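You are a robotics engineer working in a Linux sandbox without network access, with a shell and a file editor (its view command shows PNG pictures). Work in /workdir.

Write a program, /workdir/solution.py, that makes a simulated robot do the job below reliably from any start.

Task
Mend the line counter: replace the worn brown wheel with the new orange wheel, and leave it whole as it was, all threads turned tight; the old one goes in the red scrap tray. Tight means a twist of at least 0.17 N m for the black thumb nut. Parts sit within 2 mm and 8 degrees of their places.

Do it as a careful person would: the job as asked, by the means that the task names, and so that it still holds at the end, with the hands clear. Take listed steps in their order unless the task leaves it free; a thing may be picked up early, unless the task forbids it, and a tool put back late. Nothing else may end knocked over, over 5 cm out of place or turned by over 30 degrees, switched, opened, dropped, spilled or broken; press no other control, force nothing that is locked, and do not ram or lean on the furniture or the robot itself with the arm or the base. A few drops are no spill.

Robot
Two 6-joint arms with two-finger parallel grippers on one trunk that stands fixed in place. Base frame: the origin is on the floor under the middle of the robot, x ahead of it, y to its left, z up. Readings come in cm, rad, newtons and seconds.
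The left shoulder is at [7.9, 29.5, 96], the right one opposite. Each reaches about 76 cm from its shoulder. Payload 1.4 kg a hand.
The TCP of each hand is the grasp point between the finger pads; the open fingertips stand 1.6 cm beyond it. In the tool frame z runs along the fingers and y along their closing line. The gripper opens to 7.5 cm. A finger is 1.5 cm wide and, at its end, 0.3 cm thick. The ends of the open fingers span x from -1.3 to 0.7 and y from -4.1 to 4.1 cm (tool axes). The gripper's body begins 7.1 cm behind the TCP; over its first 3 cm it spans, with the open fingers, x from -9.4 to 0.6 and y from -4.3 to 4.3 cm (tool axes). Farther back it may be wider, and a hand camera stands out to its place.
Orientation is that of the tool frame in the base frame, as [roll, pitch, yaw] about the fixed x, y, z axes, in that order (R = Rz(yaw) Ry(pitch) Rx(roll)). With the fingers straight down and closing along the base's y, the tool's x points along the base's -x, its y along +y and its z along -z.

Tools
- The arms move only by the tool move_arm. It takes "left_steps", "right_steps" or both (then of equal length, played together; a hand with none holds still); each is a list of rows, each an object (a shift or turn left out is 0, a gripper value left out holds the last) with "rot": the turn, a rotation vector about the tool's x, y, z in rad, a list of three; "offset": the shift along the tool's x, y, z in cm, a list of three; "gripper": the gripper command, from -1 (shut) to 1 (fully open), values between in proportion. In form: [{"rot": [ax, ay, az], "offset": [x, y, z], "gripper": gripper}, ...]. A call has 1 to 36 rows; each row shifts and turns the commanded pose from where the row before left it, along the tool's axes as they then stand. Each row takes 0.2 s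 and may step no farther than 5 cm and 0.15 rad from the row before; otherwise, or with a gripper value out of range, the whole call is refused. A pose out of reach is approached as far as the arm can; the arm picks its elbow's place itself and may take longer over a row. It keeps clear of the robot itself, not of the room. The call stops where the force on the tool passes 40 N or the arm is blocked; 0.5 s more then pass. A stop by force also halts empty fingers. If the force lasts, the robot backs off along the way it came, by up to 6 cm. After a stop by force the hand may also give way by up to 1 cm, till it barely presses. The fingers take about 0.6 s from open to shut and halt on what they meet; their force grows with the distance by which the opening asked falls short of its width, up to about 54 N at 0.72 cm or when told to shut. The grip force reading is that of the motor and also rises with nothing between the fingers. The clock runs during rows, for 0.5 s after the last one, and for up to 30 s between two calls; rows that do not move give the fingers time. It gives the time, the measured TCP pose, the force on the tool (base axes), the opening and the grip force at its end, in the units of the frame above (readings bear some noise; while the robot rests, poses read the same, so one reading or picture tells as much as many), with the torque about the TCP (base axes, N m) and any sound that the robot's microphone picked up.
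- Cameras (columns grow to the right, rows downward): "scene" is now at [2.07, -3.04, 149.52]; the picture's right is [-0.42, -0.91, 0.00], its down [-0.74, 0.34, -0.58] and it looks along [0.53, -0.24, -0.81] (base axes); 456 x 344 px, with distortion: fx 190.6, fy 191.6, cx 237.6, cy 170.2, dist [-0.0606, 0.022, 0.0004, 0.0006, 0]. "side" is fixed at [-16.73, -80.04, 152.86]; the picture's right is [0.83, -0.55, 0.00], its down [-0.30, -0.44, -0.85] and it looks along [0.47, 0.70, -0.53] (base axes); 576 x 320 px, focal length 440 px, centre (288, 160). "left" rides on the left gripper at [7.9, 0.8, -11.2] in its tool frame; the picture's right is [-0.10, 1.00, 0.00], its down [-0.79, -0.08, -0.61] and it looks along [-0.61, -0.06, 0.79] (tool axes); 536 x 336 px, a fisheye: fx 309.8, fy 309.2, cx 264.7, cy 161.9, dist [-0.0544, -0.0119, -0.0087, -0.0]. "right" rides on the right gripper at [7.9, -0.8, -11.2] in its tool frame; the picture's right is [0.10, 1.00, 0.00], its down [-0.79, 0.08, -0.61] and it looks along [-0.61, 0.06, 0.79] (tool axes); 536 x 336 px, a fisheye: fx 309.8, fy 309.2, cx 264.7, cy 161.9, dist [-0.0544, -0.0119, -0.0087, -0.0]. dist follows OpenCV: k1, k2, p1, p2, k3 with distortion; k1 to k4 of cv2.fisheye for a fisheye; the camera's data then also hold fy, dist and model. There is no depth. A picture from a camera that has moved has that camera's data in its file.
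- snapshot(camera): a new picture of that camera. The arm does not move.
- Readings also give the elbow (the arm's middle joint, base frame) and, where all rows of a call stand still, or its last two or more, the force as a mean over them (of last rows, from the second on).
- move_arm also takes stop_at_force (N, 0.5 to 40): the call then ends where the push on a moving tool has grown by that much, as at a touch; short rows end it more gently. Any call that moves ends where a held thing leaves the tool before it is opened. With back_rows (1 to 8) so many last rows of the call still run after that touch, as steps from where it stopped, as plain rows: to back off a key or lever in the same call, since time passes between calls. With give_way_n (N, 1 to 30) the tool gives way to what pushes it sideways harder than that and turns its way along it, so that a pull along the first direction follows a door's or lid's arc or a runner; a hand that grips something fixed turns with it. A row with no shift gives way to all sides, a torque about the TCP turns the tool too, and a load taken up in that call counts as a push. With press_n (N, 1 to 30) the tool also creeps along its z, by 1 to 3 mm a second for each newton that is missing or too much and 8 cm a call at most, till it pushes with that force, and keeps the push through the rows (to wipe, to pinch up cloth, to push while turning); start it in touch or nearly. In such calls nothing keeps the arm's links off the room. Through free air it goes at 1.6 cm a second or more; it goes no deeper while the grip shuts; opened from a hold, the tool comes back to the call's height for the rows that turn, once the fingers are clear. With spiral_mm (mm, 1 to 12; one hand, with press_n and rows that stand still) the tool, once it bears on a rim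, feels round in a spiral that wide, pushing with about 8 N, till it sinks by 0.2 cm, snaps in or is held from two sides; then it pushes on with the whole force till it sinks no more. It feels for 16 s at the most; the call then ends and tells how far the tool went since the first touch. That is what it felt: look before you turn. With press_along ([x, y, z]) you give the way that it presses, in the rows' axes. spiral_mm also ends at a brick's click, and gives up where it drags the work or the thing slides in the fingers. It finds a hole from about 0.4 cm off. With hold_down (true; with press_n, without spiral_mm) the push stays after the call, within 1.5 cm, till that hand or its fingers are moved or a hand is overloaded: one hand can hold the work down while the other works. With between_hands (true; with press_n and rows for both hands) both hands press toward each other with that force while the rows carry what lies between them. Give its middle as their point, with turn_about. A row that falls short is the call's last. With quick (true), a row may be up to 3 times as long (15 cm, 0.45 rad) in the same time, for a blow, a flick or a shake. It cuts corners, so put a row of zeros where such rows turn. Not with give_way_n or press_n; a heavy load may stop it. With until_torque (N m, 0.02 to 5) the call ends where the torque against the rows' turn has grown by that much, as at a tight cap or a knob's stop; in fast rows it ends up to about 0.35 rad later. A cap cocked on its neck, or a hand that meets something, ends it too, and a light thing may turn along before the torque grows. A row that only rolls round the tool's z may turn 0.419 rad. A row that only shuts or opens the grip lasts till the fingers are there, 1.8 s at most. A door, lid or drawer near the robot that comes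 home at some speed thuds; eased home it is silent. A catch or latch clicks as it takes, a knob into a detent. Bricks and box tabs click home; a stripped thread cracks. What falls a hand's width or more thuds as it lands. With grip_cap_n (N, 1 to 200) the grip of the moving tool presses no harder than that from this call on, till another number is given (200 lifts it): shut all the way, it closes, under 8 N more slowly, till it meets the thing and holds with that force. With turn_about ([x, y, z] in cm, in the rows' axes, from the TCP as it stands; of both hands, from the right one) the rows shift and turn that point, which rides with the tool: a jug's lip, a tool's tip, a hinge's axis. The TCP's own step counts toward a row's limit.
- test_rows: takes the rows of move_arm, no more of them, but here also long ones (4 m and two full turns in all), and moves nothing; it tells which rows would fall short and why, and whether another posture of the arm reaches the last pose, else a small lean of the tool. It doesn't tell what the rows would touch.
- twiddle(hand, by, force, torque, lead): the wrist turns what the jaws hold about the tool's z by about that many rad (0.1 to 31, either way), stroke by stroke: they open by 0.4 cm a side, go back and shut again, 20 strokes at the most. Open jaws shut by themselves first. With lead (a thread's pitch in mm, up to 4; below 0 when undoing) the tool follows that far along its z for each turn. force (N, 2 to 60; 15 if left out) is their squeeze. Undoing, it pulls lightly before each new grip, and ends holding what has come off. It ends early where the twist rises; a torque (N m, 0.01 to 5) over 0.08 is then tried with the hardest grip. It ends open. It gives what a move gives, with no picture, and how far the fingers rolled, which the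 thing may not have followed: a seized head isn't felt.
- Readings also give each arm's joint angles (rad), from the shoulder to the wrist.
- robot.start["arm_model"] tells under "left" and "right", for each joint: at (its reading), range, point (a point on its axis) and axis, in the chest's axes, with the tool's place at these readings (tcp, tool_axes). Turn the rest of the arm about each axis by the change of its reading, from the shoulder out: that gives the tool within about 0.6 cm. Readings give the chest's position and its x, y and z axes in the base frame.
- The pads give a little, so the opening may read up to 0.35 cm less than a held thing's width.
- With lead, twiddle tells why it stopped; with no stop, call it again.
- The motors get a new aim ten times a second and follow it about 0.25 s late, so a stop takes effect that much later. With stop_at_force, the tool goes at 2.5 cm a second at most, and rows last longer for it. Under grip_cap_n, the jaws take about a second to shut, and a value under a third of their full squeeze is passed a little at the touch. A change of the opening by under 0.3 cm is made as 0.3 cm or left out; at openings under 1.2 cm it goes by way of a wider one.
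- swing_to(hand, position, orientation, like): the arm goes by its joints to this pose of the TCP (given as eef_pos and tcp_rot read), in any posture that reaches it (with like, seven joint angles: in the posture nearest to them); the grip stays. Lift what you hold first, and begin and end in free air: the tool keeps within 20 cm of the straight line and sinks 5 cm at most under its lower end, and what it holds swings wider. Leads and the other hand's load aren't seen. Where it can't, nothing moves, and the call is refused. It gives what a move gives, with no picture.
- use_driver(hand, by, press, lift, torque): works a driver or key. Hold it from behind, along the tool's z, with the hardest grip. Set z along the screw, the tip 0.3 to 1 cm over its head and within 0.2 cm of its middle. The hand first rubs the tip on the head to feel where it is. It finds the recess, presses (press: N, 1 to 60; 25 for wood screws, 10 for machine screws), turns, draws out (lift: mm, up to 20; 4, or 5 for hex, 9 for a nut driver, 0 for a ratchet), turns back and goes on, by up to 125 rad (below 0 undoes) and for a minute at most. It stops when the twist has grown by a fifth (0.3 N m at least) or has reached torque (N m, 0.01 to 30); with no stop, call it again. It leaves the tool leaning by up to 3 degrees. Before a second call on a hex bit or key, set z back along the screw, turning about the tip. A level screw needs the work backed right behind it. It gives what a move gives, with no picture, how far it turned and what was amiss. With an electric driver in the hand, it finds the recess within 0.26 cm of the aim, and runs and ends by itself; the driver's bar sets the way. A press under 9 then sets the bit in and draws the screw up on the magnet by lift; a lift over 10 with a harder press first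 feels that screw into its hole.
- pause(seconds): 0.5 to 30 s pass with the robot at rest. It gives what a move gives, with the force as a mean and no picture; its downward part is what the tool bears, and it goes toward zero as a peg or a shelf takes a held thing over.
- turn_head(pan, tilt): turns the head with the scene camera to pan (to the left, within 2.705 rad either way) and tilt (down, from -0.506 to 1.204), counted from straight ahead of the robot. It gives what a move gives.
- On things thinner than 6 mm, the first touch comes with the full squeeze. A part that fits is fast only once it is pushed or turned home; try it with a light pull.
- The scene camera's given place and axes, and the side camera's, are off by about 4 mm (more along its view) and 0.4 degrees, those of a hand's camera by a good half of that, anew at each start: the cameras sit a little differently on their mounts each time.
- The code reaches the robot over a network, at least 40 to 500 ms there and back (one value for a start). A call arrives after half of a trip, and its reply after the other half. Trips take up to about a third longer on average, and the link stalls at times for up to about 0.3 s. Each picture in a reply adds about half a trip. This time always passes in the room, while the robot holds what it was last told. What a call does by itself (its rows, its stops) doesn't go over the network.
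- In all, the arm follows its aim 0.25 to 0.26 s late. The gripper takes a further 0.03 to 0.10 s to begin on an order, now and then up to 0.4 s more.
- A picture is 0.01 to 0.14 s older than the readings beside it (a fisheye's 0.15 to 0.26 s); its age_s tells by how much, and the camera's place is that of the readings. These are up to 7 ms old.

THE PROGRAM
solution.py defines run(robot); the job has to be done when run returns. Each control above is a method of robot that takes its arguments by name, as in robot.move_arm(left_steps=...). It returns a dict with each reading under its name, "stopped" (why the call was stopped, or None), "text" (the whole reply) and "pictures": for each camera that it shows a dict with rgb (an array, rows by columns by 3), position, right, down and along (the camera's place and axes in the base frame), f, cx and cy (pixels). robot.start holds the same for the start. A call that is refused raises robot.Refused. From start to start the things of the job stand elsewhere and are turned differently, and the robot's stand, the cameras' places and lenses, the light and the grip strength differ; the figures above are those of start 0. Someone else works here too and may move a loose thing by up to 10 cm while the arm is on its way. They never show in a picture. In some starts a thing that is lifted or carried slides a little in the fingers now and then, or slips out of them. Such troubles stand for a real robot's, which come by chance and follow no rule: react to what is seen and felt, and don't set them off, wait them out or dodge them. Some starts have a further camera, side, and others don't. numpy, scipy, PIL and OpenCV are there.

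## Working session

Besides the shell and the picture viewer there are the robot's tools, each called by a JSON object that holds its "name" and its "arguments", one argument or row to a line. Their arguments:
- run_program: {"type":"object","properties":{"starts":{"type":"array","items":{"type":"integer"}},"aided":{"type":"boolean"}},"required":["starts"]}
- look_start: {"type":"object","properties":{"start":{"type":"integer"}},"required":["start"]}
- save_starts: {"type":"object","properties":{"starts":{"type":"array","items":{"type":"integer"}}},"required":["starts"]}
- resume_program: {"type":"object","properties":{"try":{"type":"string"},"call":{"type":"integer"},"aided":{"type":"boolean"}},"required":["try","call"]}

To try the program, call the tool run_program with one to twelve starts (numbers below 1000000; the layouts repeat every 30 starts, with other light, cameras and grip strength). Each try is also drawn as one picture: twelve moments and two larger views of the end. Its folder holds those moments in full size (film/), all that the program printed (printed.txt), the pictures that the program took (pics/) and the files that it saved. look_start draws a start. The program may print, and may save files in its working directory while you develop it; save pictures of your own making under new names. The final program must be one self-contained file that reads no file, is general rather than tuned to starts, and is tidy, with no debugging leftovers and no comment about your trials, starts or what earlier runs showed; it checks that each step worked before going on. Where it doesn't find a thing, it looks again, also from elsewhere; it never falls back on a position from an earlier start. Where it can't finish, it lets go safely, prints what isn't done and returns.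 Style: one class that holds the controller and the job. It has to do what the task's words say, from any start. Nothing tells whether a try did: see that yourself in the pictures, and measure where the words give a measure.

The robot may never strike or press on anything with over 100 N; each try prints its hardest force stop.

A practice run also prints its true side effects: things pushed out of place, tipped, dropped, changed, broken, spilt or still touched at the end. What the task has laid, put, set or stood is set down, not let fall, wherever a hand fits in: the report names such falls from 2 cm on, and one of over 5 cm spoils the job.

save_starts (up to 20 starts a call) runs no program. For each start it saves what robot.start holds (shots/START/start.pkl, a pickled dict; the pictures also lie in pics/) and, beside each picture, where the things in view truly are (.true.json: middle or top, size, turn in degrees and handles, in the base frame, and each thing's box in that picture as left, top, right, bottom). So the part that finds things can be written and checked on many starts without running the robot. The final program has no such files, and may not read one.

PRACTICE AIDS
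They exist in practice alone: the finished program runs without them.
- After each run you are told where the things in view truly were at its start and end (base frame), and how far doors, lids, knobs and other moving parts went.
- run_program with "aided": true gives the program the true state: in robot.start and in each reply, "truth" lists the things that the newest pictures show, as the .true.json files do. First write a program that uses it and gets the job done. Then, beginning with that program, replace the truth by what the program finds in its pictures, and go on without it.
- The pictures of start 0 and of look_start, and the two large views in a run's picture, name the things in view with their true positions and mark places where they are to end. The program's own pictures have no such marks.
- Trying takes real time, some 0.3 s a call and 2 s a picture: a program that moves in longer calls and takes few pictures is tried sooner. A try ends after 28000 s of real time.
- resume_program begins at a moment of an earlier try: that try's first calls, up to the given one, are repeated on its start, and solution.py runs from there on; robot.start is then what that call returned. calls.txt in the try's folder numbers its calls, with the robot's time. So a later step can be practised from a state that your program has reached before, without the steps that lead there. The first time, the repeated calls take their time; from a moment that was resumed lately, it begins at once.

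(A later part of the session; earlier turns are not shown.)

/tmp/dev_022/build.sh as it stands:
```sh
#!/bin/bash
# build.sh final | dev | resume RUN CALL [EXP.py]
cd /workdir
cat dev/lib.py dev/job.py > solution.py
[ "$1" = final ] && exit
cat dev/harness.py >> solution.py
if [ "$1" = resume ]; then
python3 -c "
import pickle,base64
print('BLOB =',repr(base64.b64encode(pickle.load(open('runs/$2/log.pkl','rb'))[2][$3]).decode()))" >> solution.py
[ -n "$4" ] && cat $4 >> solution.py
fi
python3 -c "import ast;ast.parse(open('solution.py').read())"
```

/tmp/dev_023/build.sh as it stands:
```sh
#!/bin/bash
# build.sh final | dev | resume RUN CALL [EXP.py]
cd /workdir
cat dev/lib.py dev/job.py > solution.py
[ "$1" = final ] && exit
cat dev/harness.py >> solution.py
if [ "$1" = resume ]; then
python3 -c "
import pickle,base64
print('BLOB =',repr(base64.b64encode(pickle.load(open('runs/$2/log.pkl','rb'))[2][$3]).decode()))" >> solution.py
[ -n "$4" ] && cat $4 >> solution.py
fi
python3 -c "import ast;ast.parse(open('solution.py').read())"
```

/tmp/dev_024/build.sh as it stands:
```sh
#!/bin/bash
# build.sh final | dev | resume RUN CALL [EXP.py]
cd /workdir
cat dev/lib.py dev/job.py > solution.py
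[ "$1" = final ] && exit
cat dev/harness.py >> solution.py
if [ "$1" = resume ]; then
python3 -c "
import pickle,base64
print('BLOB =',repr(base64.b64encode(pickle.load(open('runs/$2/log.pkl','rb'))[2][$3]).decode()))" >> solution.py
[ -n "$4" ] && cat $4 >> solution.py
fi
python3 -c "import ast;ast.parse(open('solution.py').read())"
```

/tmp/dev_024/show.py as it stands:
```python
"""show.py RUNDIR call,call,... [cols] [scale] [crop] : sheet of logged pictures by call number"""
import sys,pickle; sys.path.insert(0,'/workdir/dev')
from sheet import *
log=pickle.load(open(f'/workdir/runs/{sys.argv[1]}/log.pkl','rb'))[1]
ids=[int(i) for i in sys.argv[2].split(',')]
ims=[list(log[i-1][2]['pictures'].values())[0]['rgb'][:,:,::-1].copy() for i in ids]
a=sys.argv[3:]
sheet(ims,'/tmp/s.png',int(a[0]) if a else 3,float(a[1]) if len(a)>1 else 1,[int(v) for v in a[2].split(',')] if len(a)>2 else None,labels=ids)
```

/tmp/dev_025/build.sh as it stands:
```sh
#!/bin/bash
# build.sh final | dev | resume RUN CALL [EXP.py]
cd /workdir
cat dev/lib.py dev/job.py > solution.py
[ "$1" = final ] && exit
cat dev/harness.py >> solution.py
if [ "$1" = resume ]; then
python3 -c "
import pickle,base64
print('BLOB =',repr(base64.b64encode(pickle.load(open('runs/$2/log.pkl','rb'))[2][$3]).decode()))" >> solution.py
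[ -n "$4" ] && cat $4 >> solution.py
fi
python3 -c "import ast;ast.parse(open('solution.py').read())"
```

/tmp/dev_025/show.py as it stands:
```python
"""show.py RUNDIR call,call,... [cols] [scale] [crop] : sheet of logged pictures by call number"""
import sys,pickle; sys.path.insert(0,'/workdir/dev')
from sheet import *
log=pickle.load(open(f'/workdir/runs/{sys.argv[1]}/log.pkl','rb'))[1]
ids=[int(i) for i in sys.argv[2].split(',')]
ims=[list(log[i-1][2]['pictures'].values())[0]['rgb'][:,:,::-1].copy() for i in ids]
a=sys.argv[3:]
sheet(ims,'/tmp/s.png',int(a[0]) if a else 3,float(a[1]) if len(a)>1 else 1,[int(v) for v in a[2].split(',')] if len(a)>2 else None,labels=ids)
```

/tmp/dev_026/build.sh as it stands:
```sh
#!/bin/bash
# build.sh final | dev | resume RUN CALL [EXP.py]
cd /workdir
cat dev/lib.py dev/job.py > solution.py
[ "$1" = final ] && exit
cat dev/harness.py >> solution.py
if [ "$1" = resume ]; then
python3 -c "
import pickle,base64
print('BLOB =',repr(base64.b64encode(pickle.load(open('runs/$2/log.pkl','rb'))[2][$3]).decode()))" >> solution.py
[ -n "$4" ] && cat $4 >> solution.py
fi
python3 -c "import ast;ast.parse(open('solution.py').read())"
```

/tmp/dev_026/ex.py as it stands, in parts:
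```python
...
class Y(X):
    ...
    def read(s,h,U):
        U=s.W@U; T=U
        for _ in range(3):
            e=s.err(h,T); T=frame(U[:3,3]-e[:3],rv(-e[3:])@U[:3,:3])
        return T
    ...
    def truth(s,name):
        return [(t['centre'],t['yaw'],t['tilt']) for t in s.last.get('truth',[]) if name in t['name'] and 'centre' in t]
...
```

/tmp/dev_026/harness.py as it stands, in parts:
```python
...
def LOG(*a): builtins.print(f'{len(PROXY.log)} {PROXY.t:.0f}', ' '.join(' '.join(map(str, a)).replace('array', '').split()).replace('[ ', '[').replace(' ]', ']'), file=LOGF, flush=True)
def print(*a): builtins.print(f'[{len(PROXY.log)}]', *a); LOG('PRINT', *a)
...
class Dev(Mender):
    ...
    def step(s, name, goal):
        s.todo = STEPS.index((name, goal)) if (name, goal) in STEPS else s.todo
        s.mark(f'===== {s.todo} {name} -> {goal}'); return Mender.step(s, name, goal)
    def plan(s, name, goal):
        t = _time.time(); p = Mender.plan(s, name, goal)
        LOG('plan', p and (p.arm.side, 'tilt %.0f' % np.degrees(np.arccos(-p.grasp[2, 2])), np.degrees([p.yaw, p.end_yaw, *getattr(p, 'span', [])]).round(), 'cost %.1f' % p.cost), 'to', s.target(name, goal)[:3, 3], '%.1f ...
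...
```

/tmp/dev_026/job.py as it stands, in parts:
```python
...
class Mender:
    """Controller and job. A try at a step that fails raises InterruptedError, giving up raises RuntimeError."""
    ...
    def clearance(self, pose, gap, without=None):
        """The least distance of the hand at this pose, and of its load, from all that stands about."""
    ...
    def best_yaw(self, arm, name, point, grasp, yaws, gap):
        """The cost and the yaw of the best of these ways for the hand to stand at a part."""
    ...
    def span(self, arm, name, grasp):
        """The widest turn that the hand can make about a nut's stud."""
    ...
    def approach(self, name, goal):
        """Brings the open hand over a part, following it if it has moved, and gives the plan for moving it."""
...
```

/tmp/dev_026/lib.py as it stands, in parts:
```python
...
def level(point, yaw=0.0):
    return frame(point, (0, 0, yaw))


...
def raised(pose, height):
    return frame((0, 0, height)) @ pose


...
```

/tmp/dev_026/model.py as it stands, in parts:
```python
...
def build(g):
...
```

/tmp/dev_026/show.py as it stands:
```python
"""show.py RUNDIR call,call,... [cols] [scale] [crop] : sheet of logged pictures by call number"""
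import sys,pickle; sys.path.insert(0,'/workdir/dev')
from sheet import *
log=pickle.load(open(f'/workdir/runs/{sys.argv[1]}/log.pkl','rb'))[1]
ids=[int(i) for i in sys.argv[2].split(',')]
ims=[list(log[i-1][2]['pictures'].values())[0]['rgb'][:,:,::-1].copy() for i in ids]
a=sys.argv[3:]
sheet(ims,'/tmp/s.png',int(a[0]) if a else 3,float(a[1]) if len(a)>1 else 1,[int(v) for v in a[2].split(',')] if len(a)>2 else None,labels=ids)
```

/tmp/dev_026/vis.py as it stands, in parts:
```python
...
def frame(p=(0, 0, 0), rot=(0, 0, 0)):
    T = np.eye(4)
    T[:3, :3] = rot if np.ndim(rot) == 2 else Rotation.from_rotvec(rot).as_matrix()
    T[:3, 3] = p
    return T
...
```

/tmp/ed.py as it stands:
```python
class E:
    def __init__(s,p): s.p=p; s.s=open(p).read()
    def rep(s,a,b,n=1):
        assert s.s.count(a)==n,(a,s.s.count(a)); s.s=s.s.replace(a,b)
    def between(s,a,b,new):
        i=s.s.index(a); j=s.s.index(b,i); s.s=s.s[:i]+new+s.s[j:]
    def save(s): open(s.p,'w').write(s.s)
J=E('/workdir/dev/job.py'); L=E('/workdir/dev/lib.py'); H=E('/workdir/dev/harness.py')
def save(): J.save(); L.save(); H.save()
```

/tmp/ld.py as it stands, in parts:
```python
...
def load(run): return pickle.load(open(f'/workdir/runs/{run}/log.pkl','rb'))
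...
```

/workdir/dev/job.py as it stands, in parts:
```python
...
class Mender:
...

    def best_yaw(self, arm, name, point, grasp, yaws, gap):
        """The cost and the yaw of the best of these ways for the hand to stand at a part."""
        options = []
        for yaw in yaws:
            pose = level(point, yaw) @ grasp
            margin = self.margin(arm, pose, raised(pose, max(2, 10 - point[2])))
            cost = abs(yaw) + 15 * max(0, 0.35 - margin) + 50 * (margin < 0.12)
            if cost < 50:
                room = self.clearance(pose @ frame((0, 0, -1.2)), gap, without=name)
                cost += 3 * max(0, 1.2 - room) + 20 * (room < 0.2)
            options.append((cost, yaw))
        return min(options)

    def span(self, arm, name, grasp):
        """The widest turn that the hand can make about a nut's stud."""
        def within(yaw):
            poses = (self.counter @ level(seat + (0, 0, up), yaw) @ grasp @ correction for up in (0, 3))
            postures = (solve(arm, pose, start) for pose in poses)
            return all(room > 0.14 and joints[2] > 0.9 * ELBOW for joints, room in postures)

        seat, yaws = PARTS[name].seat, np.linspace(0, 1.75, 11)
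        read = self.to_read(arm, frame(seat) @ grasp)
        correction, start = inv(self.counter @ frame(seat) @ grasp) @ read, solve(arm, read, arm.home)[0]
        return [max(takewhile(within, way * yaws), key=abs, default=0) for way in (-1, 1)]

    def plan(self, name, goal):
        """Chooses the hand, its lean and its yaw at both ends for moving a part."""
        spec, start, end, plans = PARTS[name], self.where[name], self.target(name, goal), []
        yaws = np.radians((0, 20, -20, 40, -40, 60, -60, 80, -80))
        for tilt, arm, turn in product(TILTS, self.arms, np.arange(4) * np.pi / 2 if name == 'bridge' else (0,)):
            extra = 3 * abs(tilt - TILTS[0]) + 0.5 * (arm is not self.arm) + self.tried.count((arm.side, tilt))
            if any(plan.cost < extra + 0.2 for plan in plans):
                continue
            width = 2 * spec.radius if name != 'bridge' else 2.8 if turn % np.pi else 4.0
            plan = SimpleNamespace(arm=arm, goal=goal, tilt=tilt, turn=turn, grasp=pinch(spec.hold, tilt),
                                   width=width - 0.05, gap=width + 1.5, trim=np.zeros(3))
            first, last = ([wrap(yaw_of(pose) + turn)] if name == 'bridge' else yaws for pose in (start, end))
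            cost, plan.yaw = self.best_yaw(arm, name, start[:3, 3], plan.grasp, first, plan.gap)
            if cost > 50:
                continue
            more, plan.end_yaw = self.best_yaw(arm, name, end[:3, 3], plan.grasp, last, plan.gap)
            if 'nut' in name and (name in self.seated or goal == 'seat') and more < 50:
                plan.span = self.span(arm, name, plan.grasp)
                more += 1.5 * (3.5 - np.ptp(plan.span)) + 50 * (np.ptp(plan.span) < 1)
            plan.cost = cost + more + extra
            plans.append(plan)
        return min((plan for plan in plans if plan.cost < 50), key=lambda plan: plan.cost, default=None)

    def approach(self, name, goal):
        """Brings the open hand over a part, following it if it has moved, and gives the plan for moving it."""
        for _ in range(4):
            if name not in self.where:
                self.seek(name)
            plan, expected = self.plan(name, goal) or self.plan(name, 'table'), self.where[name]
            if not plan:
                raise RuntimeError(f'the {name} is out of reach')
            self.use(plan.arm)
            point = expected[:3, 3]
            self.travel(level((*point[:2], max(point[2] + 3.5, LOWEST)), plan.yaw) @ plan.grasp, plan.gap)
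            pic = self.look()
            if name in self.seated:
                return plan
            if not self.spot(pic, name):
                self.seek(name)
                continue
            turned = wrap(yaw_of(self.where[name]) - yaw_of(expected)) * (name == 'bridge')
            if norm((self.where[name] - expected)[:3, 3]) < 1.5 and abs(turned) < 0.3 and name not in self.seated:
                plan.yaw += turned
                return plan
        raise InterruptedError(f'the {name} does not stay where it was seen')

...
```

{"name": "run_program", "arguments": {
  "starts": [100,101,102,103,104,105,106,107,108,109,110,111]
}}

```text
start 100: the program ran to its end; ended at 999 s after 595 calls; force stops 0; side effects: none; picture: runs/026_start100/film.png
truly, at the start (base frame, cm): new orange wheel middle [32.0, 9.4, 74.8], turned -103.0 degrees; brass counter gear middle [46.5, 9.5, 78.9], turned -90.0 degrees; dial bridge middle [46.5, 9.5, 81.0], turned -90.0 degrees; black thumb nut middle [46.5, 15.3, 81.3], turned -90.0 degrees; black thumb nut middle [46.5, 3.7, 81.3], turned -90.0 degrees; worn brown wheel middle [46.5, 9.5, 76.6], turned -90.0 degrees; scrap tray top [37.3, -4.2, 74.4], turned -68.0 degrees; red scrap tray middle [37.3, -4.2, 75.5], turned -68.0 degrees
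truly, at the end (base frame, cm): new orange wheel middle [46.5, 9.5, 76.6], turned -103.0 degrees; white spacer middle [46.5, 9.5, 77.9], turned -90.0 degrees; brass counter gear middle [46.5, 9.5, 78.9], turned -109.0 degrees; dial bridge middle [46.5, 9.5, 81.0], turned -90.0 degrees; black thumb nut middle [46.5, 15.3, 81.3], turned -162.0 degrees; black thumb nut middle [46.5, 3.7, 81.3], turned -52.0 degrees; worn brown wheel middle [37.1, -4.1, 75.2], turned -90.0 degrees; scrap tray top [37.3, -4.2, 74.4], turned -68.0 degrees; green t-shirt middle [54.9, -48.5, 74.2], its own corners (two of the hem, then the upper outer ends) [[28.9, -66.8, 74.2], [28.9, -30.3, 74.3], [67.6, -21.1, 74.3], [67.6, -76.0, 74.3]], the middle of its top edge [77.3, -48.5, 74.2], 100% lying open
Done: the new wheel is in, both nuts are tight and the old wheel lies in the tray.

start 101: the program ran to its end; ended at 1219 s after 713 calls; force stops 0; side effects: none; picture: runs/026_start101/film.png
truly, at the start (base frame, cm): new orange wheel middle [48.6, 23.9, 74.8], turned -101.0 degrees; brass counter gear middle [46.5, 4.5, 78.9], turned -90.0 degrees; dial bridge middle [46.5, 4.5, 81.0], turned -90.0 degrees; black thumb nut middle [46.5, 10.3, 81.3], turned -90.0 degrees; black thumb nut middle [46.5, -1.3, 81.3], turned -90.0 degrees; worn brown wheel middle [46.5, 4.5, 76.6], turned -90.0 degrees; scrap tray top [42.2, -13.7, 74.4], turned -105.0 degrees; red scrap tray middle [42.2, -13.7, 75.5], turned -105.0 degrees; leaflet middle [65.5, -3.3, 87.3], turned -88.0 degrees
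truly, at the end (base frame, cm): new orange wheel middle [46.5, 4.4, 76.6], turned -101.0 degrees; white spacer middle [46.5, 4.5, 77.9], turned -91.0 degrees; brass counter gear middle [46.5, 4.5, 78.9], turned -92.0 degrees; dial bridge middle [46.5, 4.5, 81.0], turned -90.0 degrees; black thumb nut middle [46.5, 10.3, 81.3], turned 10.0 degrees; black thumb nut middle [46.5, -1.3, 81.3], turned -56.0 degrees; worn brown wheel middle [41.9, -13.7, 75.2], turned -90.0 degrees; scrap tray top [42.2, -13.7, 74.4], turned -105.0 degrees; green t-shirt middle [54.9, -53.5, 74.2], its own corners (two of the hem, then the upper outer ends) [[28.9, -71.8, 74.2], [28.9, -35.3, 74.3], [67.6, -26.1, 74.3], [67.6, -81.0, 74.3]], the middle of its top edge [77.3, -53.5, 74.2], 100% lying open; red scrap tray middle [42.2, -13.7, 75.5], turned -105.0 degrees
Done: the new wheel is in, both nuts are tight and the old wheel lies in the tray.

start 102: the program ran to its end; ended at 1262 s after 659 calls; force stops 0; side effects: none; picture: runs/026_start102/film.png
truly, at the start (base frame, cm): new orange wheel middle [36.7, -6.8, 74.8], turned -64.0 degrees; brass counter gear middle [46.5, -5.5, 78.9], turned -90.0 degrees; dial bridge middle [46.5, -5.5, 81.0], turned -90.0 degrees; black thumb nut middle [46.5, 0.3, 81.3], turned -90.0 degrees; black thumb nut middle [46.5, -11.3, 81.3], turned -90.0 degrees; worn brown wheel middle [46.5, -5.5, 76.6], turned -90.0 degrees; scrap tray top [38.5, -25.3, 74.4], turned -106.0 degrees; red scrap tray middle [38.5, -25.3, 75.5], turned -106.0 degrees
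truly, at the end (base frame, cm): new orange wheel middle [46.5, -5.5, 76.6], turned -64.0 degrees; white spacer middle [46.5, -5.5, 77.9], turned -86.0 degrees; brass counter gear middle [46.5, -5.5, 78.9], turned -91.0 degrees; dial bridge middle [46.5, -5.5, 81.0], turned -90.0 degrees; black thumb nut middle [46.5, 0.3, 81.3], turned -43.0 degrees; black thumb nut middle [46.5, -11.3, 81.3], turned -7.0 degrees; worn brown wheel middle [38.0, -25.5, 75.2], turned -90.0 degrees; scrap tray top [38.5, -25.3, 74.4], turned -106.0 degrees; red scrap tray middle [38.5, -25.3, 75.5], turned -106.0 degrees; green t-shirt middle [54.9, -63.5, 74.2], its own corners (two of the hem, then the upper outer ends) [[28.9, -81.8, 74.2], [28.9, -45.3, 74.3], [67.6, -36.1, 74.3], [67.6, -91.0, 74.3]], the middle of its top edge [77.3, -63.5, 74.2], 100% lying open
Done: the new wheel is in, both nuts are tight and the old wheel lies in the tray.

start 103: the program ran to its end; ended at 1159 s after 678 calls; force stops 0; side effects: none; picture: runs/026_start103/film.png
truly, at the start (base frame, cm): new orange wheel middle [44.1, 25.3, 74.8], turned -27.0 degrees; brass counter gear middle [51.5, 9.5, 78.9], turned -90.0 degrees; dial bridge middle [51.5, 9.5, 81.0], turned -90.0 degrees; black thumb nut middle [51.5, 15.3, 81.3], turned -90.0 degrees; black thumb nut middle [51.5, 3.7, 81.3], turned -90.0 degrees; worn brown wheel middle [51.5, 9.5, 76.6], turned -90.0 degrees; scrap tray top [47.8, -8.3, 74.4], turned 108.0 degrees; red scrap tray middle [47.8, -8.3, 75.5], turned 108.0 degrees
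truly, at the end (base frame, cm): new orange wheel middle [51.5, 9.5, 76.6], turned -28.0 degrees; white spacer middle [51.5, 9.5, 77.9], turned -90.0 degrees; brass counter gear middle [51.5, 9.5, 78.9], turned -90.0 degrees; dial bridge middle [51.5, 9.5, 81.0], turned -90.0 degrees; black thumb nut middle [51.5, 15.3, 81.3], turned -172.0 degrees; black thumb nut middle [51.5, 3.7, 81.3], turned -77.0 degrees; worn brown wheel middle [48.3, -8.5, 75.2], turned -90.0 degrees; scrap tray top [47.8, -8.3, 74.4], turned 108.0 degrees; green t-shirt middle [59.9, -48.5, 74.2], its own corners (two of the hem, then the upper outer ends) [[33.9, -66.8, 74.2], [33.9, -30.3, 74.3], [72.6, -21.1, 74.3], [72.6, -76.0, 74.3]], the middle of its top edge [82.3, -48.5, 74.2], 100% lying open
Done: the new wheel is in, both nuts are tight and the old wheel lies in the tray.

start 104: the program ran to its end; ended at 1394 s after 711 calls; force stops 0; side effects: none; picture: runs/026_start104/film.png
truly, at the start (base frame, cm): new orange wheel middle [41.8, 19.5, 74.8], turned 149.0 degrees; brass counter gear middle [51.5, 4.5, 78.9], turned -90.0 degrees; dial bridge middle [51.5, 4.5, 81.0], turned -90.0 degrees; black thumb nut middle [51.5, 10.3, 81.3], turned -90.0 degrees; black thumb nut middle [51.5, -1.3, 81.3], turned -90.0 degrees; worn brown wheel middle [51.5, 4.5, 76.6], turned -90.0 degrees; scrap tray top [49.6, -13.2, 74.4], turned 178.0 degrees; red scrap tray middle [49.6, -13.2, 75.5], turned 178.0 degrees
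truly, at the end (base frame, cm): new orange wheel middle [51.5, 4.5, 76.6], turned 149.0 degrees; white spacer middle [51.5, 4.5, 77.9], turned -91.0 degrees; brass counter gear middle [51.5, 4.5, 78.9], turned -90.0 degrees; dial bridge middle [51.5, 4.5, 81.0], turned -90.0 degrees; black thumb nut middle [51.5, 10.3, 81.3], turned -62.0 degrees; black thumb nut middle [51.5, -1.3, 81.3], turned -21.0 degrees; worn brown wheel middle [49.6, -13.4, 75.2], turned -90.0 degrees; scrap tray top [49.7, -13.1, 74.4], turned 178.0 degrees; green t-shirt middle [59.9, -53.5, 74.2], its own corners (two of the hem, then the upper outer ends) [[33.9, -71.8, 74.2], [33.9, -35.3, 74.3], [72.6, -26.1, 74.3], [72.6, -81.0, 74.3]], the middle of its top edge [82.3, -53.5, 74.2], 100% lying open
Done: the new wheel is in, both nuts are tight and the old wheel lies in the tray.

start 105: the program ran to its end; ended at 1309 s after 615 calls; force stops 0; side effects: none; picture: runs/026_start105/film.png
truly, at the start (base frame, cm): new orange wheel middle [54.5, -1.1, 74.8], turned -47.0 degrees; brass counter gear middle [46.5, -10.5, 78.9], turned -90.0 degrees; dial bridge middle [46.5, -10.5, 81.0], turned -90.0 degrees; black thumb nut middle [46.5, -4.7, 81.3], turned -90.0 degrees; black thumb nut middle [46.5, -16.3, 81.3], turned -90.0 degrees; worn brown wheel middle [46.5, -10.5, 76.6], turned -90.0 degrees; scrap tray top [35.2, -12.9, 74.4], turned 96.0 degrees; red scrap tray middle [35.2, -12.9, 75.5], turned 96.0 degrees; leaflet middle [72.0, -12.7, 87.3], turned -93.0 degrees
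truly, at the end (base frame, cm): new orange wheel middle [46.5, -10.5, 76.6], turned -67.0 degrees; white spacer middle [46.5, -10.5, 77.9], turned -109.0 degrees; brass counter gear middle [46.5, -10.5, 78.9], turned -90.0 degrees; dial bridge middle [46.5, -10.5, 81.0], turned -90.0 degrees; black thumb nut middle [46.5, -4.7, 81.3], turned -80.0 degrees; black thumb nut middle [46.5, -16.3, 81.3], turned 175.0 degrees; worn brown wheel middle [34.9, -13.2, 75.2], turned -90.0 degrees; scrap tray top [35.3, -12.9, 74.4], turned 96.0 degrees; red scrap tray middle [35.3, -12.9, 75.5], turned 96.0 degrees
Done: the new wheel is in, both nuts are tight and the old wheel lies in the tray.

start 106: the program ran to its end; ended at 1531 s after 786 calls; force stops 0; side effects: none; picture: runs/026_start106/film.png
truly, at the start (base frame, cm): new orange wheel middle [39.9, 1.1, 74.8], turned -147.0 degrees; brass counter gear middle [51.5, 4.5, 78.9], turned -90.0 degrees; dial bridge middle [51.5, 4.5, 81.0], turned -90.0 degrees; black thumb nut middle [51.5, 10.3, 81.3], turned -90.0 degrees; black thumb nut middle [51.5, -1.3, 81.3], turned -90.0 degrees; worn brown wheel middle [51.5, 4.5, 76.6], turned -90.0 degrees; scrap tray top [45.3, -12.7, 74.4], turned -104.0 degrees; red scrap tray middle [45.3, -12.7, 75.5], turned -104.0 degrees; leaflet middle [70.2, 2.9, 87.3], turned -88.0 degrees
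truly, at the end (base frame, cm): new orange wheel middle [51.5, 4.5, 76.6], turned -146.0 degrees; white spacer middle [51.5, 4.5, 77.9], turned -90.0 degrees; brass counter gear middle [51.5, 4.5, 78.9], turned -90.0 degrees; dial bridge middle [51.5, 4.5, 81.0], turned -90.0 degrees; black thumb nut middle [51.5, 10.3, 81.3], turned -72.0 degrees; black thumb nut middle [51.5, -1.3, 81.3], turned -83.0 degrees; worn brown wheel middle [45.3, -12.5, 75.2], turned -110.0 degrees; scrap tray top [45.4, -12.7, 74.4], turned -104.0 degrees; red scrap tray middle [45.4, -12.7, 75.5], turned -104.0 degrees; green t-shirt middle [59.9, -53.5, 74.2], its own corners (two of the hem, then the upper outer ends) [[33.9, -71.8, 74.2], [33.9, -35.3, 74.3], [72.6, -26.1, 74.3], [72.6, -81.0, 74.3]], the middle of its top edge [82.3, -53.5, 74.2], 100% lying open
Done: the new wheel is in, both nuts are tight and the old wheel lies in the tray.

start 107: the program ran to its end; ended at 1439 s after 682 calls; force stops 0; side effects: none; picture: runs/026_start107/film.png
truly, at the start (base frame, cm): new orange wheel middle [55.2, 3.7, 74.8], turned 106.0 degrees; dial bridge middle [46.5, -0.5, 81.0], turned -90.0 degrees; black thumb nut middle [46.5, 5.3, 81.3], turned -90.0 degrees; black thumb nut middle [46.5, -6.3, 81.3], turned -90.0 degrees; worn brown wheel middle [46.5, -0.5, 76.6], turned -90.0 degrees; scrap tray top [38.8, -17.1, 74.4], turned -98.0 degrees; red scrap tray middle [38.8, -17.1, 75.5], turned -98.0 degrees; leaflet middle [70.9, -0.2, 87.3], turned -89.0 degrees
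truly, at the end (base frame, cm): new orange wheel middle [46.5, -0.5, 76.6], turned 106.0 degrees; white spacer middle [46.5, -0.5, 77.9], turned -91.0 degrees; brass counter gear middle [46.5, -0.5, 78.9], turned -90.0 degrees; dial bridge middle [46.5, -0.5, 81.0], turned -90.0 degrees; black thumb nut middle [46.5, 5.3, 81.3], turned -109.0 degrees; black thumb nut middle [46.5, -6.3, 81.3], turned -106.0 degrees; worn brown wheel middle [38.6, -17.3, 75.2], turned -89.0 degrees; scrap tray top [38.8, -17.1, 74.4], turned -98.0 degrees; red scrap tray middle [38.8, -17.1, 75.5], turned -98.0 degrees; green t-shirt middle [54.9, -58.5, 74.2], its own corners (two of the hem, then the upper outer ends) [[28.9, -76.8, 74.2], [28.9, -40.3, 74.3], [67.6, -31.1, 74.3], [67.6, -86.0, 74.3]], the middle of its top edge [77.3, -58.5, 74.2], 100% lying open
Done: the new wheel is in, both nuts are tight and the old wheel lies in the tray.

start 108: the program ran to its end; ended at 1091 s after 614 calls; force stops 0; side effects: none; picture: runs/026_start108/film.png
truly, at the start (base frame, cm): new orange wheel middle [39.2, 9.3, 74.8], turned -21.0 degrees; brass counter gear middle [46.5, -0.5, 78.9], turned -90.0 degrees; dial bridge middle [46.5, -0.5, 81.0], turned -90.0 degrees; black thumb nut middle [46.5, 5.3, 81.3], turned -90.0 degrees; black thumb nut middle [46.5, -6.3, 81.3], turned -90.0 degrees; worn brown wheel middle [46.5, -0.5, 76.6], turned -90.0 degrees; scrap tray top [37.8, -13.8, 74.4], turned -62.0 degrees; red scrap tray middle [37.8, -13.8, 75.5], turned -62.0 degrees
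truly, at the end (base frame, cm): new orange wheel middle [46.5, -0.5, 76.6], turned -20.0 degrees; white spacer middle [46.5, -0.5, 77.9], turned -69.0 degrees; brass counter gear middle [46.5, -0.5, 78.9], turned -90.0 degrees; dial bridge middle [46.5, -0.5, 81.0], turned -90.0 degrees; black thumb nut middle [46.5, 5.3, 81.3], turned -110.0 degrees; black thumb nut middle [46.5, -6.3, 81.3], turned -90.0 degrees; worn brown wheel middle [37.5, -14.0, 75.2], turned -90.0 degrees; scrap tray top [37.8, -13.8, 74.4], turned -62.0 degrees; red scrap tray middle [37.8, -13.8, 75.5], turned -62.0 degrees; green t-shirt middle [54.9, -58.5, 74.2], its own corners (two of the hem, then the upper outer ends) [[28.9, -76.8, 74.2], [28.9, -40.3, 74.3], [67.6, -31.1, 74.3], [67.6, -86.0, 74.3]], the middle of its top edge [77.3, -58.5, 74.2], 100% lying open
Done: the new wheel is in, both nuts are tight and the old wheel lies in the tray.

start 109: the program ran to its end; ended at 1190 s after 748 calls; force stops 0; side effects: none; picture: runs/026_start109/film.png
truly, at the start (base frame, cm): new orange wheel middle [39.9, 20.4, 74.8], turned 42.0 degrees; brass counter gear middle [51.5, 4.5, 78.9], turned -90.0 degrees; dial bridge middle [51.5, 4.5, 81.0], turned -90.0 degrees; black thumb nut middle [51.5, 10.3, 81.3], turned -90.0 degrees; black thumb nut middle [51.5, -1.3, 81.3], turned -90.0 degrees; worn brown wheel middle [51.5, 4.5, 76.6], turned -90.0 degrees; scrap tray top [49.4, -16.9, 74.4], turned -96.0 degrees; red scrap tray middle [49.4, -16.9, 75.5], turned -96.0 degrees
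truly, at the end (base frame, cm): new orange wheel middle [51.5, 4.5, 76.6], turned 42.0 degrees; white spacer middle [51.5, 4.5, 77.9], turned -87.0 degrees; brass counter gear middle [51.5, 4.5, 78.9], turned -90.0 degrees; dial bridge middle [51.5, 4.5, 81.0], turned -90.0 degrees; black thumb nut middle [51.5, 10.3, 81.3], turned -69.0 degrees; black thumb nut middle [51.5, -1.3, 81.3], turned -25.0 degrees; worn brown wheel middle [49.5, -16.9, 75.2], turned -91.0 degrees; scrap tray top [49.6, -16.8, 74.4], turned -96.0 degrees; red scrap tray middle [49.6, -16.8, 75.5], turned -96.0 degrees
Done: the new wheel is in, both nuts are tight and the old wheel lies in the tray.

start 110: the program ran to its end; ended at 1089 s after 647 calls; force stops 0; side effects: none; picture: runs/026_start110/film.png
truly, at the start (base frame, cm): new orange wheel middle [56.9, 24.7, 74.8], turned 73.0 degrees; brass counter gear middle [46.5, 4.5, 78.9], turned -90.0 degrees; dial bridge middle [46.5, 4.5, 81.0], turned -90.0 degrees; black thumb nut middle [46.5, 10.3, 81.3], turned -90.0 degrees; black thumb nut middle [46.5, -1.3, 81.3], turned -90.0 degrees; worn brown wheel middle [46.5, 4.5, 76.6], turned -90.0 degrees; scrap tray top [39.8, -13.4, 74.4], turned 120.0 degrees; red scrap tray middle [39.8, -13.4, 75.5], turned 120.0 degrees; leaflet middle [67.4, -2.4, 87.3], turned -87.0 degrees
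truly, at the end (base frame, cm): new orange wheel middle [46.5, 4.5, 76.6], turned 73.0 degrees; white spacer middle [46.5, 4.5, 77.9], turned -93.0 degrees; brass counter gear middle [46.5, 4.5, 78.9], turned -89.0 degrees; dial bridge middle [46.5, 4.5, 81.0], turned -90.0 degrees; black thumb nut middle [46.5, 10.3, 81.3], turned -168.0 degrees; black thumb nut middle [46.5, -1.3, 81.3], turned -29.0 degrees; worn brown wheel middle [39.6, -13.4, 75.2], turned -90.0 degrees; scrap tray top [39.8, -13.4, 74.4], turned 120.0 degrees; red scrap tray middle [39.8, -13.4, 75.5], turned 120.0 degrees; green t-shirt middle [54.9, -53.5, 74.2], its own corners (two of the hem, then the upper outer ends) [[28.9, -71.7, 74.2], [28.9, -35.3, 74.3], [67.6, -26.0, 74.3], [67.6, -81.0, 74.3]], the middle of its top edge [77.3, -53.5, 74.2], 100% lying open
Done: the new wheel is in, both nuts are tight and the old wheel lies in the tray.

start 111: the program ran to its end; ended at 1138 s after 637 calls; force stops 0; side effects: none; picture: runs/026_start111/film.png
truly, at the start (base frame, cm): new orange wheel middle [34.7, 2.4, 74.8], turned 91.0 degrees; brass counter gear middle [46.5, 4.5, 78.9], turned -90.0 degrees; dial bridge middle [46.5, 4.5, 81.0], turned -90.0 degrees; black thumb nut middle [46.5, 10.3, 81.3], turned -90.0 degrees; black thumb nut middle [46.5, -1.3, 81.3], turned -90.0 degrees; worn brown wheel middle [46.5, 4.5, 76.6], turned -90.0 degrees; scrap tray top [45.6, -15.4, 74.4], turned -96.0 degrees; red scrap tray middle [45.6, -15.4, 75.5], turned -96.0 degrees; leaflet middle [67.5, 1.8, 87.3], turned -97.0 degrees
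truly, at the end (base frame, cm): new orange wheel middle [46.5, 4.5, 76.6], turned 91.0 degrees; white spacer middle [46.5, 4.5, 77.9], turned -90.0 degrees; brass counter gear middle [46.5, 4.5, 78.9], turned -90.0 degrees; dial bridge middle [46.5, 4.5, 81.0], turned -90.0 degrees; black thumb nut middle [46.5, 10.3, 81.3], turned -165.0 degrees; black thumb nut middle [46.5, -1.3, 81.3], turned -66.0 degrees; worn brown wheel middle [45.2, -15.5, 75.2], turned -90.0 degrees; scrap tray top [45.7, -15.4, 74.4], turned -96.0 degrees; green t-shirt middle [54.9, -53.5, 74.2], its own corners (two of the hem, then the upper outer ends) [[28.9, -71.7, 74.2], [28.9, -35.3, 74.3], [67.6, -26.0, 74.3], [67.6, -81.0, 74.3]], the middle of its top edge [77.3, -53.5, 74.2], 100% lying open; red scrap tray middle [45.7, -15.4, 75.5], turned -96.0 degrees
Done: the new wheel is in, both nuts are tight and the old wheel lies in the tray.
```

```bash
cd /workdir; for d in runs/026_start*; do echo "$d: $(grep -v '^Done' $d/printed.txt | head -3 | cut -c1-150)"; done; ls runs/026_start100; grep -il "thud\|crack" runs/026_start*/calls.txt; head -c 600 runs/026_start100/printed.txt
```

```text
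runs/026_start100: 
runs/026_start101: 
runs/026_start102: 
runs/026_start103: 
runs/026_start104: 
runs/026_start105: 
runs/026_start106: 
runs/026_start107: 
runs/026_start108: 
runs/026_start109: 
runs/026_start110: 
runs/026_start111: 
calls.txt
film
film.png
pics
printed.txt
solution.py
Done: the new wheel is in, both nuts are tight and the old wheel lies in the tray.
```

View /workdir/runs/026_start106/film.png

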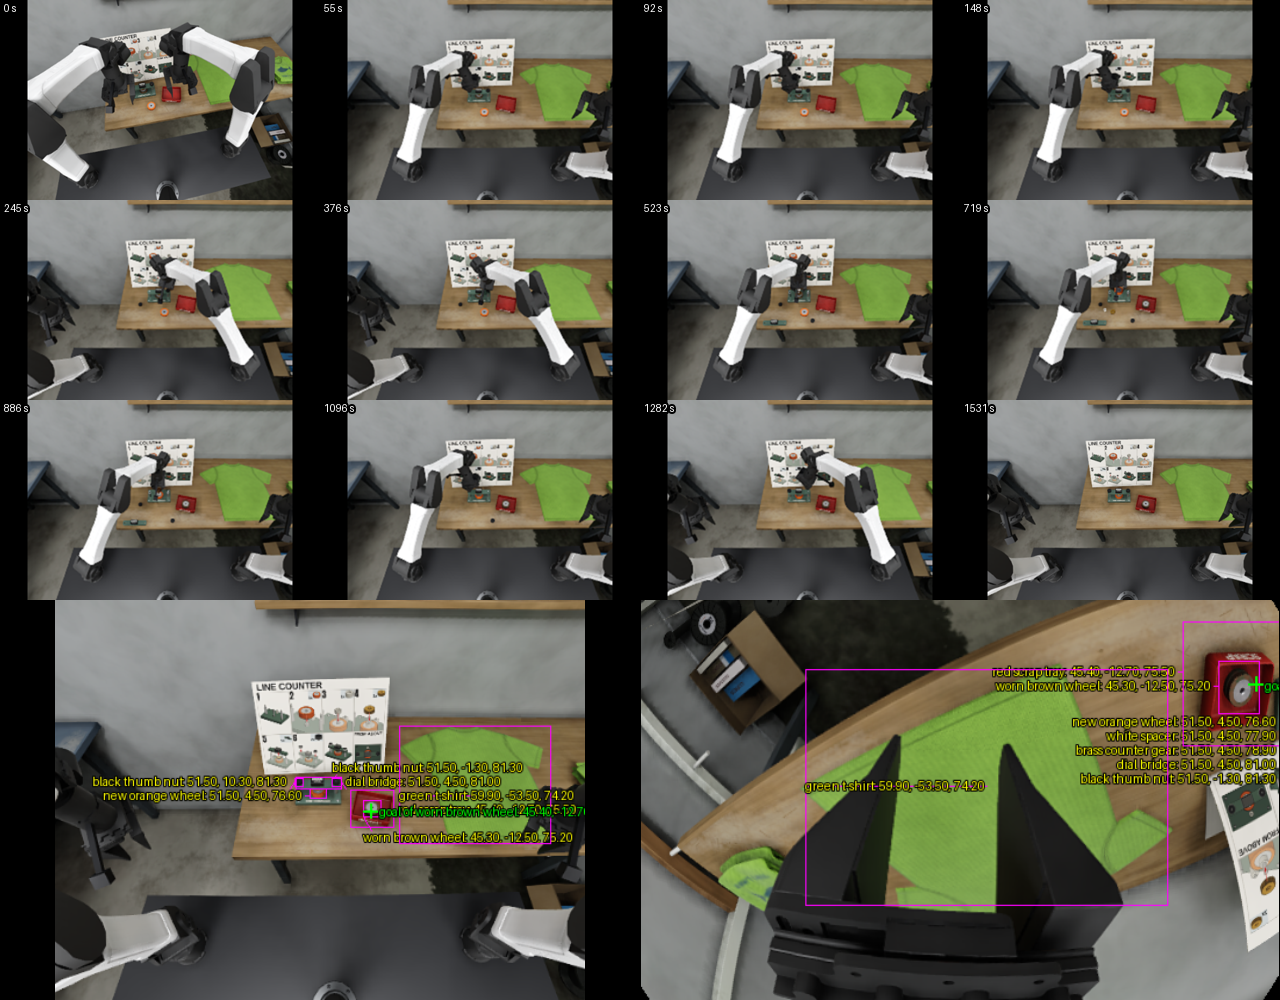

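```bash
cd /workdir && cat > /tmp/e3.py <<'EOF'
exec(open('/tmp/ed.py').read())
J.between("    def best_yaw(self","    def span(self",'''    def rate_yaws(self, arm, name, point, plan, yaws):
        """Cost and yaw of each of these ways for the hand to stand at a part, if it can."""
        options = []
        for yaw in yaws:
            pose = level(point, yaw) @ plan.grasp
            margin = self.margin(arm, pose, raised(pose, max(2, 10 - point[2])))
            if margin >= 0.12:
                room = self.clearance(pose @ frame((0, 0, -1.2)), plan.gap, without=name)
                cost = abs(yaw) + 15 * max(0, 0.35 - margin) + 3 * max(0, 1.2 - room) + 20 * (room < 0.2)
                options.append((cost, yaw))
        return options

''')
J.between("            cost, plan.yaw = self.best_yaw(","    def approach(self",'''            takes = self.rate_yaws(arm, name, start[:3, 3], plan, first)
            puts = takes and self.rate_yaws(arm, name, end[:3, 3], plan, last)
            if not puts:
                continue
            plan.cost, plan.yaw, plan.end_yaw = min((take + put + extra + keep * abs(yaw - end_yaw), yaw, end_yaw)
                                                    for (take, yaw), (put, end_yaw) in product(takes, puts))
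            if 'nut' in name and (name in self.seated or goal == 'seat'):
                plan.span = self.span(arm, name, plan.grasp)
                plan.cost += 1.5 * (3.5 - np.ptp(plan.span)) + 50 * (np.ptp(plan.span) < 1)
            plans.append(plan)
        return min((plan for plan in plans if plan.cost < 50), key=lambda plan: plan.cost, default=None)

''')
J.rep("""        yaws = np.radians((0, 20, -20, 40, -40, 60, -60, 80, -80))
""","""        yaws = np.radians((0, 20, -20, 40, -40, 60, -60, 80, -80))
        keep = 3 * (name in ('gear', 'spacer'))  # these are best put back as they were turned
""")
save()
EOF
python3 /tmp/e3.py
cat > /tmp/x_drop.py <<'EOF'
NAME, ROWS = 'bridge', [3, 5, 2, 4, 6, 1]
def resume(m):
    real = PROXY.r; armed = []
    class Hook:
        def __getattr__(s, n): return getattr(real, n)
        def move_arm(s, **k):
            rows = k.get('left_steps') or k.get('right_steps')
            if armed and m.load and m.load.name == NAME and len(rows) > armed[0] + 2 and norm(np.sum([r.get('offset', (0, 0, 0)) for r in rows], 0)) > 8:
                rows[armed[0]]['gripper'] = 2 * (m.load.width + 0.7) / 7.5 - 1
                LOG('DROP', armed.pop(), 'of', len(rows))
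            return real.move_arm(**k)
    PROXY.r = Hook()
    for row in ROWS:
        armed[:] = [row]
        m.step(NAME, 'table'); m.step(NAME, 'seat')
EOF
dev/build.sh resume 024_start45 186 /tmp/x_drop.py; for s in 46 35 33 37; do grep "2 bridge" runs/024_start$s/dbg.txt; done
```

```text
247 429 MARK ===== 2 bridge -> table
211 374 MARK ===== 2 bridge -> table
200 418 MARK ===== 2 bridge -> table
193 348 MARK ===== 2 bridge -> table
```

{"name": "resume_program", "arguments": {
  "try": "024_start45",
  "call": 186,
  "aided": true
}}

```text
start 45: the program ran to its end; ended at 498 s after 75 calls; force stops 0; side effects: none; picture: runs/027_start45/film.png
truly, at the start (base frame, cm): new orange wheel middle [54.5, -1.1, 74.8], turned -47.0 degrees; dial bridge middle [46.5, -10.5, 81.0], turned -90.0 degrees; black thumb nut middle [46.5, -4.7, 81.3], turned -90.0 degrees; black thumb nut middle [46.5, -16.3, 81.3], turned -90.0 degrees; worn brown wheel middle [46.5, -10.5, 76.6], turned -90.0 degrees; scrap tray top [35.2, -12.9, 74.4], turned 96.0 degrees; red scrap tray middle [35.2, -12.9, 75.5], turned 96.0 degrees; leaflet middle [72.0, -12.7, 87.3], turned -93.0 degrees
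truly, at the end (base frame, cm): new orange wheel middle [54.5, -1.1, 74.8], turned -47.0 degrees; white spacer middle [46.5, -10.5, 77.9], turned -91.0 degrees; brass counter gear middle [46.5, -10.5, 78.9], turned -91.0 degrees; dial bridge middle [40.2, -5.2, 75.5], turned -90.0 degrees; black thumb nut middle [38.2, -28.4, 74.7], turned -94.0 degrees; black thumb nut middle [44.9, -23.0, 74.7], turned -9.0 degrees; worn brown wheel middle [46.5, -10.5, 76.6], turned -91.0 degrees; scrap tray top [33.0, -14.2, 74.4], turned 108.0 degrees; red scrap tray middle [33.0, -14.2, 75.5], turned 108.0 degrees; leaflet middle [72.0, -12.7, 87.3], turned -93.0 degrees
[13] Trying again: the bridge left the fingers.
~~^^^^^^
  File "solution.py", line 853, in seek
    raise RuntimeError(f'the {name} is not to be found')
RuntimeError: the bridge is not to be found
```

```bash
cd /workdir && grep -v "look good" runs/027_start45/dbg.txt | sed -n '8,30p' | cut -c1-190; python3 - <<'EOF'
import pickle
s,log,st=pickle.load(open('/workdir/runs/027_start45/log.pkl','rb'))
print([i+1 for i,l in enumerate(log) if l[0]=='snapshot'])
print([t for t in log[-1][2].get('truth',[]) if 'bridge' in t['name']])
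EOF
```

```text
11 370 sight bridge good 0.92 share 0.69 n 271 [-0. 0.04 5.59] moved [-0.15 -0.04 -0.1] rot [-0. 0.3 -0.1] true (([0. , 0. , 5.6]), -90.0, 0)
12 373 DROP 3 of 14
13 376 PRINT Trying again: the bridge left the fingers.
17 381 sight bridge good 0.18 share 0.69 n 16 [-14.32 43.07 0.01] moved [10.1 27.13 0.13] rot [-0. 0. -0.2] true (([-6.3, 5.3, 0.1]), -90.0, 90)
17 381 sight bridge good 0.29 share 0.61 n 36 [-5.22 5.44 -0.03] moved [6.34 21.42 -0.25] rot [0. -0.1 -11.1] true (([-6.3, 5.3, 0.1]), -90.0, 90)
19 384 sight bridge good 0.28 share 0.68 n 43 [-5.4 5.5 -0.04] moved [2.64 20.17 -0.45] rot [-0. -0.1 -8.7] true (([-6.3, 5.3, 0.1]), -90.0, 90)
19 384 sight bridge good 0.23 share 0.77 n 38 [-10.24 27.02 0.] moved [1.57 -1.84 0.] rot [0. -0. -89.8] true (([-6.3, 5.3, 0.1]), -90.0, 90)
21 388 sight bridge good 0.12 share 0.83 n 20 [-6.83 11.47 0.01] moved [36.17 -29.79 0.07] rot [-0. 0.1 8.9] true (([-6.3, 5.3, 0.1]), -90.0, 90)
21 388 sight bridge good 0.37 share 0.51 n 34 [-4.43 5.5 -0.01] moved [7.72 -31.01 -0.08] rot [0. -0. -2.2] true (([-6.3, 5.3, 0.1]), -90.0, 90)
21 388 sight bridge good 0.49 share 0.36 n 30 [-5.35 0.48 0.] moved [-3.19 18.87 0.05] rot [0. 0.1 5.8] true (([-6.3, 5.3, 0.1]), -90.0, 90)
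23 391 sight bridge good 0.27 share 0.64 n 30 [-5.42 4.72 0.07] moved [2.64 14.51 0.67] rot [-0.2 -0. -10.9] true (([-6.3, 5.3, 0.1]), -90.0, 90)
23 391 sight bridge good 0.40 share 0.48 n 30 [-2.16 1.8 1.25] moved [-8.26 -11.93 0.47] rot [-0.1 0. -76.8] true (([-6.3, 5.3, 0.1]), -90.0, 90)
25 395 sight bridge good 0.36 share 0.63 n 36 [-5.46 5.25 -0.] moved [2.41 18.09 -0.03] rot [0. -0. -10.2] true (([-6.3, 5.3, 0.1]), -90.0, 90)
27 400 sight bridge good 0.33 share 0.63 n 48 [-5.44 5.52 -0.] moved [-6.37 23.19 -0.] rot [0.3 0. -9.] true (([-6.3, 5.3, 0.1]), -90.0, 90)
27 400 sight bridge good 0.24 share 0.71 n 17 [36.4 -7.43 0.09] moved [100.02 1.75 0.93] rot [-0. 0. 6.7] true (([-6.3, 5.3, 0.1]), -90.0, 90)
29 403 sight bridge good 0.39 share 0.65 n 19 [38.95 -7.28 0.09] moved [119.51 13.23 0.88] rot [-0.1 -0. 39.5] true (([-6.3, 5.3, 0.1]), -90.0, 90)
31 407 sight bridge good 0.29 share 0.73 n 20 [28.03 -21.39 0.03] moved [28.27 26.09 0.27] rot [-0.2 -0.1 3.] true (([-6.3, 5.3, 0.1]), -90.0, 90)
33 411 sight bridge good 0.25 share 0.40 n 19 [-8.46 42.99 -0.] moved [-12.65 3.92 -0.] rot [-0. -0. -123.3] true (([-6.3, 5.3, 0.1]), -90.0, 90)
33 411 sight bridge good 0.33 share 0.37 n 22 [-2.59 4.34 1.2] moved [-25.88 11.37 -0.03] rot [0.1 0. -67.] true (([-6.3, 5.3, 0.1]), -90.0, 90)
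35 415 sight bridge good 0.19 share 0.73 n 17 [26.41 -24.93 0.01] moved [14.06 -35.27 0.12] rot [-0. 0. -15.] true (([-6.3, 5.3, 0.1]), -90.0, 90)
37 418 sight bridge good 0.26 share 0.80 n 23 [30.08 -14.4 0.03] moved [42.83 32.02 0.33] rot [-0.1 -0.1 13.7] true (([-6.3, 5.3, 0.1]), -90.0, 90)
37 418 sight bridge good 0.42 share 0.54 n 39 [-5.5 5.2 0.01] moved [1.67 15.57 0.08] rot [0. -0. -9.] true (([-6.3, 5.3, 0.1]), -90.0, 90)
39 422 sight bridge good 0.31 share 0.73 n 20 [32.83 -14.43 0.05] moved [62.26 29.68 0.52] rot [-0.1 -0. 21.1] true (([-6.3, 5.3, 0.1]), -90.0, 90)
[3, 11, 17, 19, 21, 23, 25, 27, 29, 31, 33, 35, 37, 39, 41, 43, 45, 47, 49, 51, 53, 55, 57, 59, 61, 63, 65, 68, 69, 71, 73, 75]
[{'name': 'dial bridge', 'centre': [40.2, -5.2, 75.5], 'size': [14.0, 3.0, 2.8], 'yaw': -90.0, 'tilt': 90, 'foot_top_z': [74.0, 77.0]}]
```

```bash
cd /workdir && cat > /tmp/x_drop.tpl <<'EOF'
def resume(m):
    real = PROXY.r; armed = []
    class Hook:
        def __getattr__(s, n): return getattr(real, n)
        def move_arm(s, **k):
            rows = k.get('left_steps') or k.get('right_steps')
            if armed and m.load and m.load.name == NAME and len(rows) > armed[0] + 2 and norm(np.sum([r.get('offset', (0, 0, 0)) for r in rows], 0)) > 8:
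                rows[armed[0]]['gripper'] = 2 * (m.load.width + 0.7) / 7.5 - 1
                LOG('DROP', armed.pop(), 'of', len(rows)); m.views = 0
            return real.move_arm(**k)
    PROXY.r = Hook(); m.views = 0
    view = Mender.view
    def counted(s, *a):
        s.views += 1
        if s.views > VIEWS: LOG('LANDED', s.truth(NAME)); raise SystemError('enough')
        return view(s, *a)
    Dev.view = counted
    for row in ROWS:
        armed[:] = [row]
        m.step(NAME, 'table'); m.step(NAME, 'seat')
EOF
cat > /tmp/drop.sh <<'EOF'
#!/bin/bash
# drop.sh RUN CALL NAME ROWS VIEWS
(echo "NAME, ROWS, VIEWS = '$3', [$4], ${5:-4}"; cat /tmp/x_drop.tpl) > /tmp/x_drop.py; /workdir/dev/build.sh resume $1 $2 /tmp/x_drop.py
EOF
chmod +x /tmp/drop.sh; /tmp/drop.sh 024_start45 186 bridge 6,5,4,1,2; python3 dev/show.py 027_start45 17,19,21,27 2 1.0
```

```text
(no output)
```

{"name": "resume_program", "arguments": {
  "try": "024_start45",
  "call": 186,
  "aided": true
}}

```text
start 45: the program ran to its end; ended at 502 s after 89 calls; force stops 0; side effects: none; picture: runs/028_start45/film.png
truly, at the start (base frame, cm): new orange wheel middle [54.5, -1.1, 74.8], turned -47.0 degrees; dial bridge middle [46.5, -10.5, 81.0], turned -90.0 degrees; black thumb nut middle [46.5, -4.7, 81.3], turned -90.0 degrees; black thumb nut middle [46.5, -16.3, 81.3], turned -90.0 degrees; worn brown wheel middle [46.5, -10.5, 76.6], turned -90.0 degrees; scrap tray top [35.2, -12.9, 74.4], turned 96.0 degrees; red scrap tray middle [35.2, -12.9, 75.5], turned 96.0 degrees; leaflet middle [72.0, -12.7, 87.3], turned -93.0 degrees
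truly, at the end (base frame, cm): new orange wheel middle [54.5, -1.1, 74.8], turned -47.0 degrees; white spacer middle [46.5, -10.5, 77.9], turned -90.0 degrees; brass counter gear middle [46.5, -10.5, 78.9], turned -90.0 degrees; dial bridge middle [41.2, -0.4, 75.5], turned -85.0 degrees; black thumb nut middle [38.2, -28.4, 74.7], turned -94.0 degrees; black thumb nut middle [44.9, -23.0, 74.7], turned -9.0 degrees; worn brown wheel middle [46.5, -10.5, 76.6], turned -90.0 degrees; scrap tray top [35.1, -13.2, 74.4], turned 95.0 degrees; red scrap tray middle [35.1, -13.2, 75.5], turned 95.0 degrees; leaflet middle [72.0, -12.7, 87.3], turned -93.0 degrees
[12] Trying again: the bridge left the fingers.
[73] Trying again: the bridge left the fingers.
D', s.truth(NAME)); raise SystemError('enough')
                                                      ^^^^^^^^^^^^^^^^^^^^^^^^^^^
SystemError: enough
```

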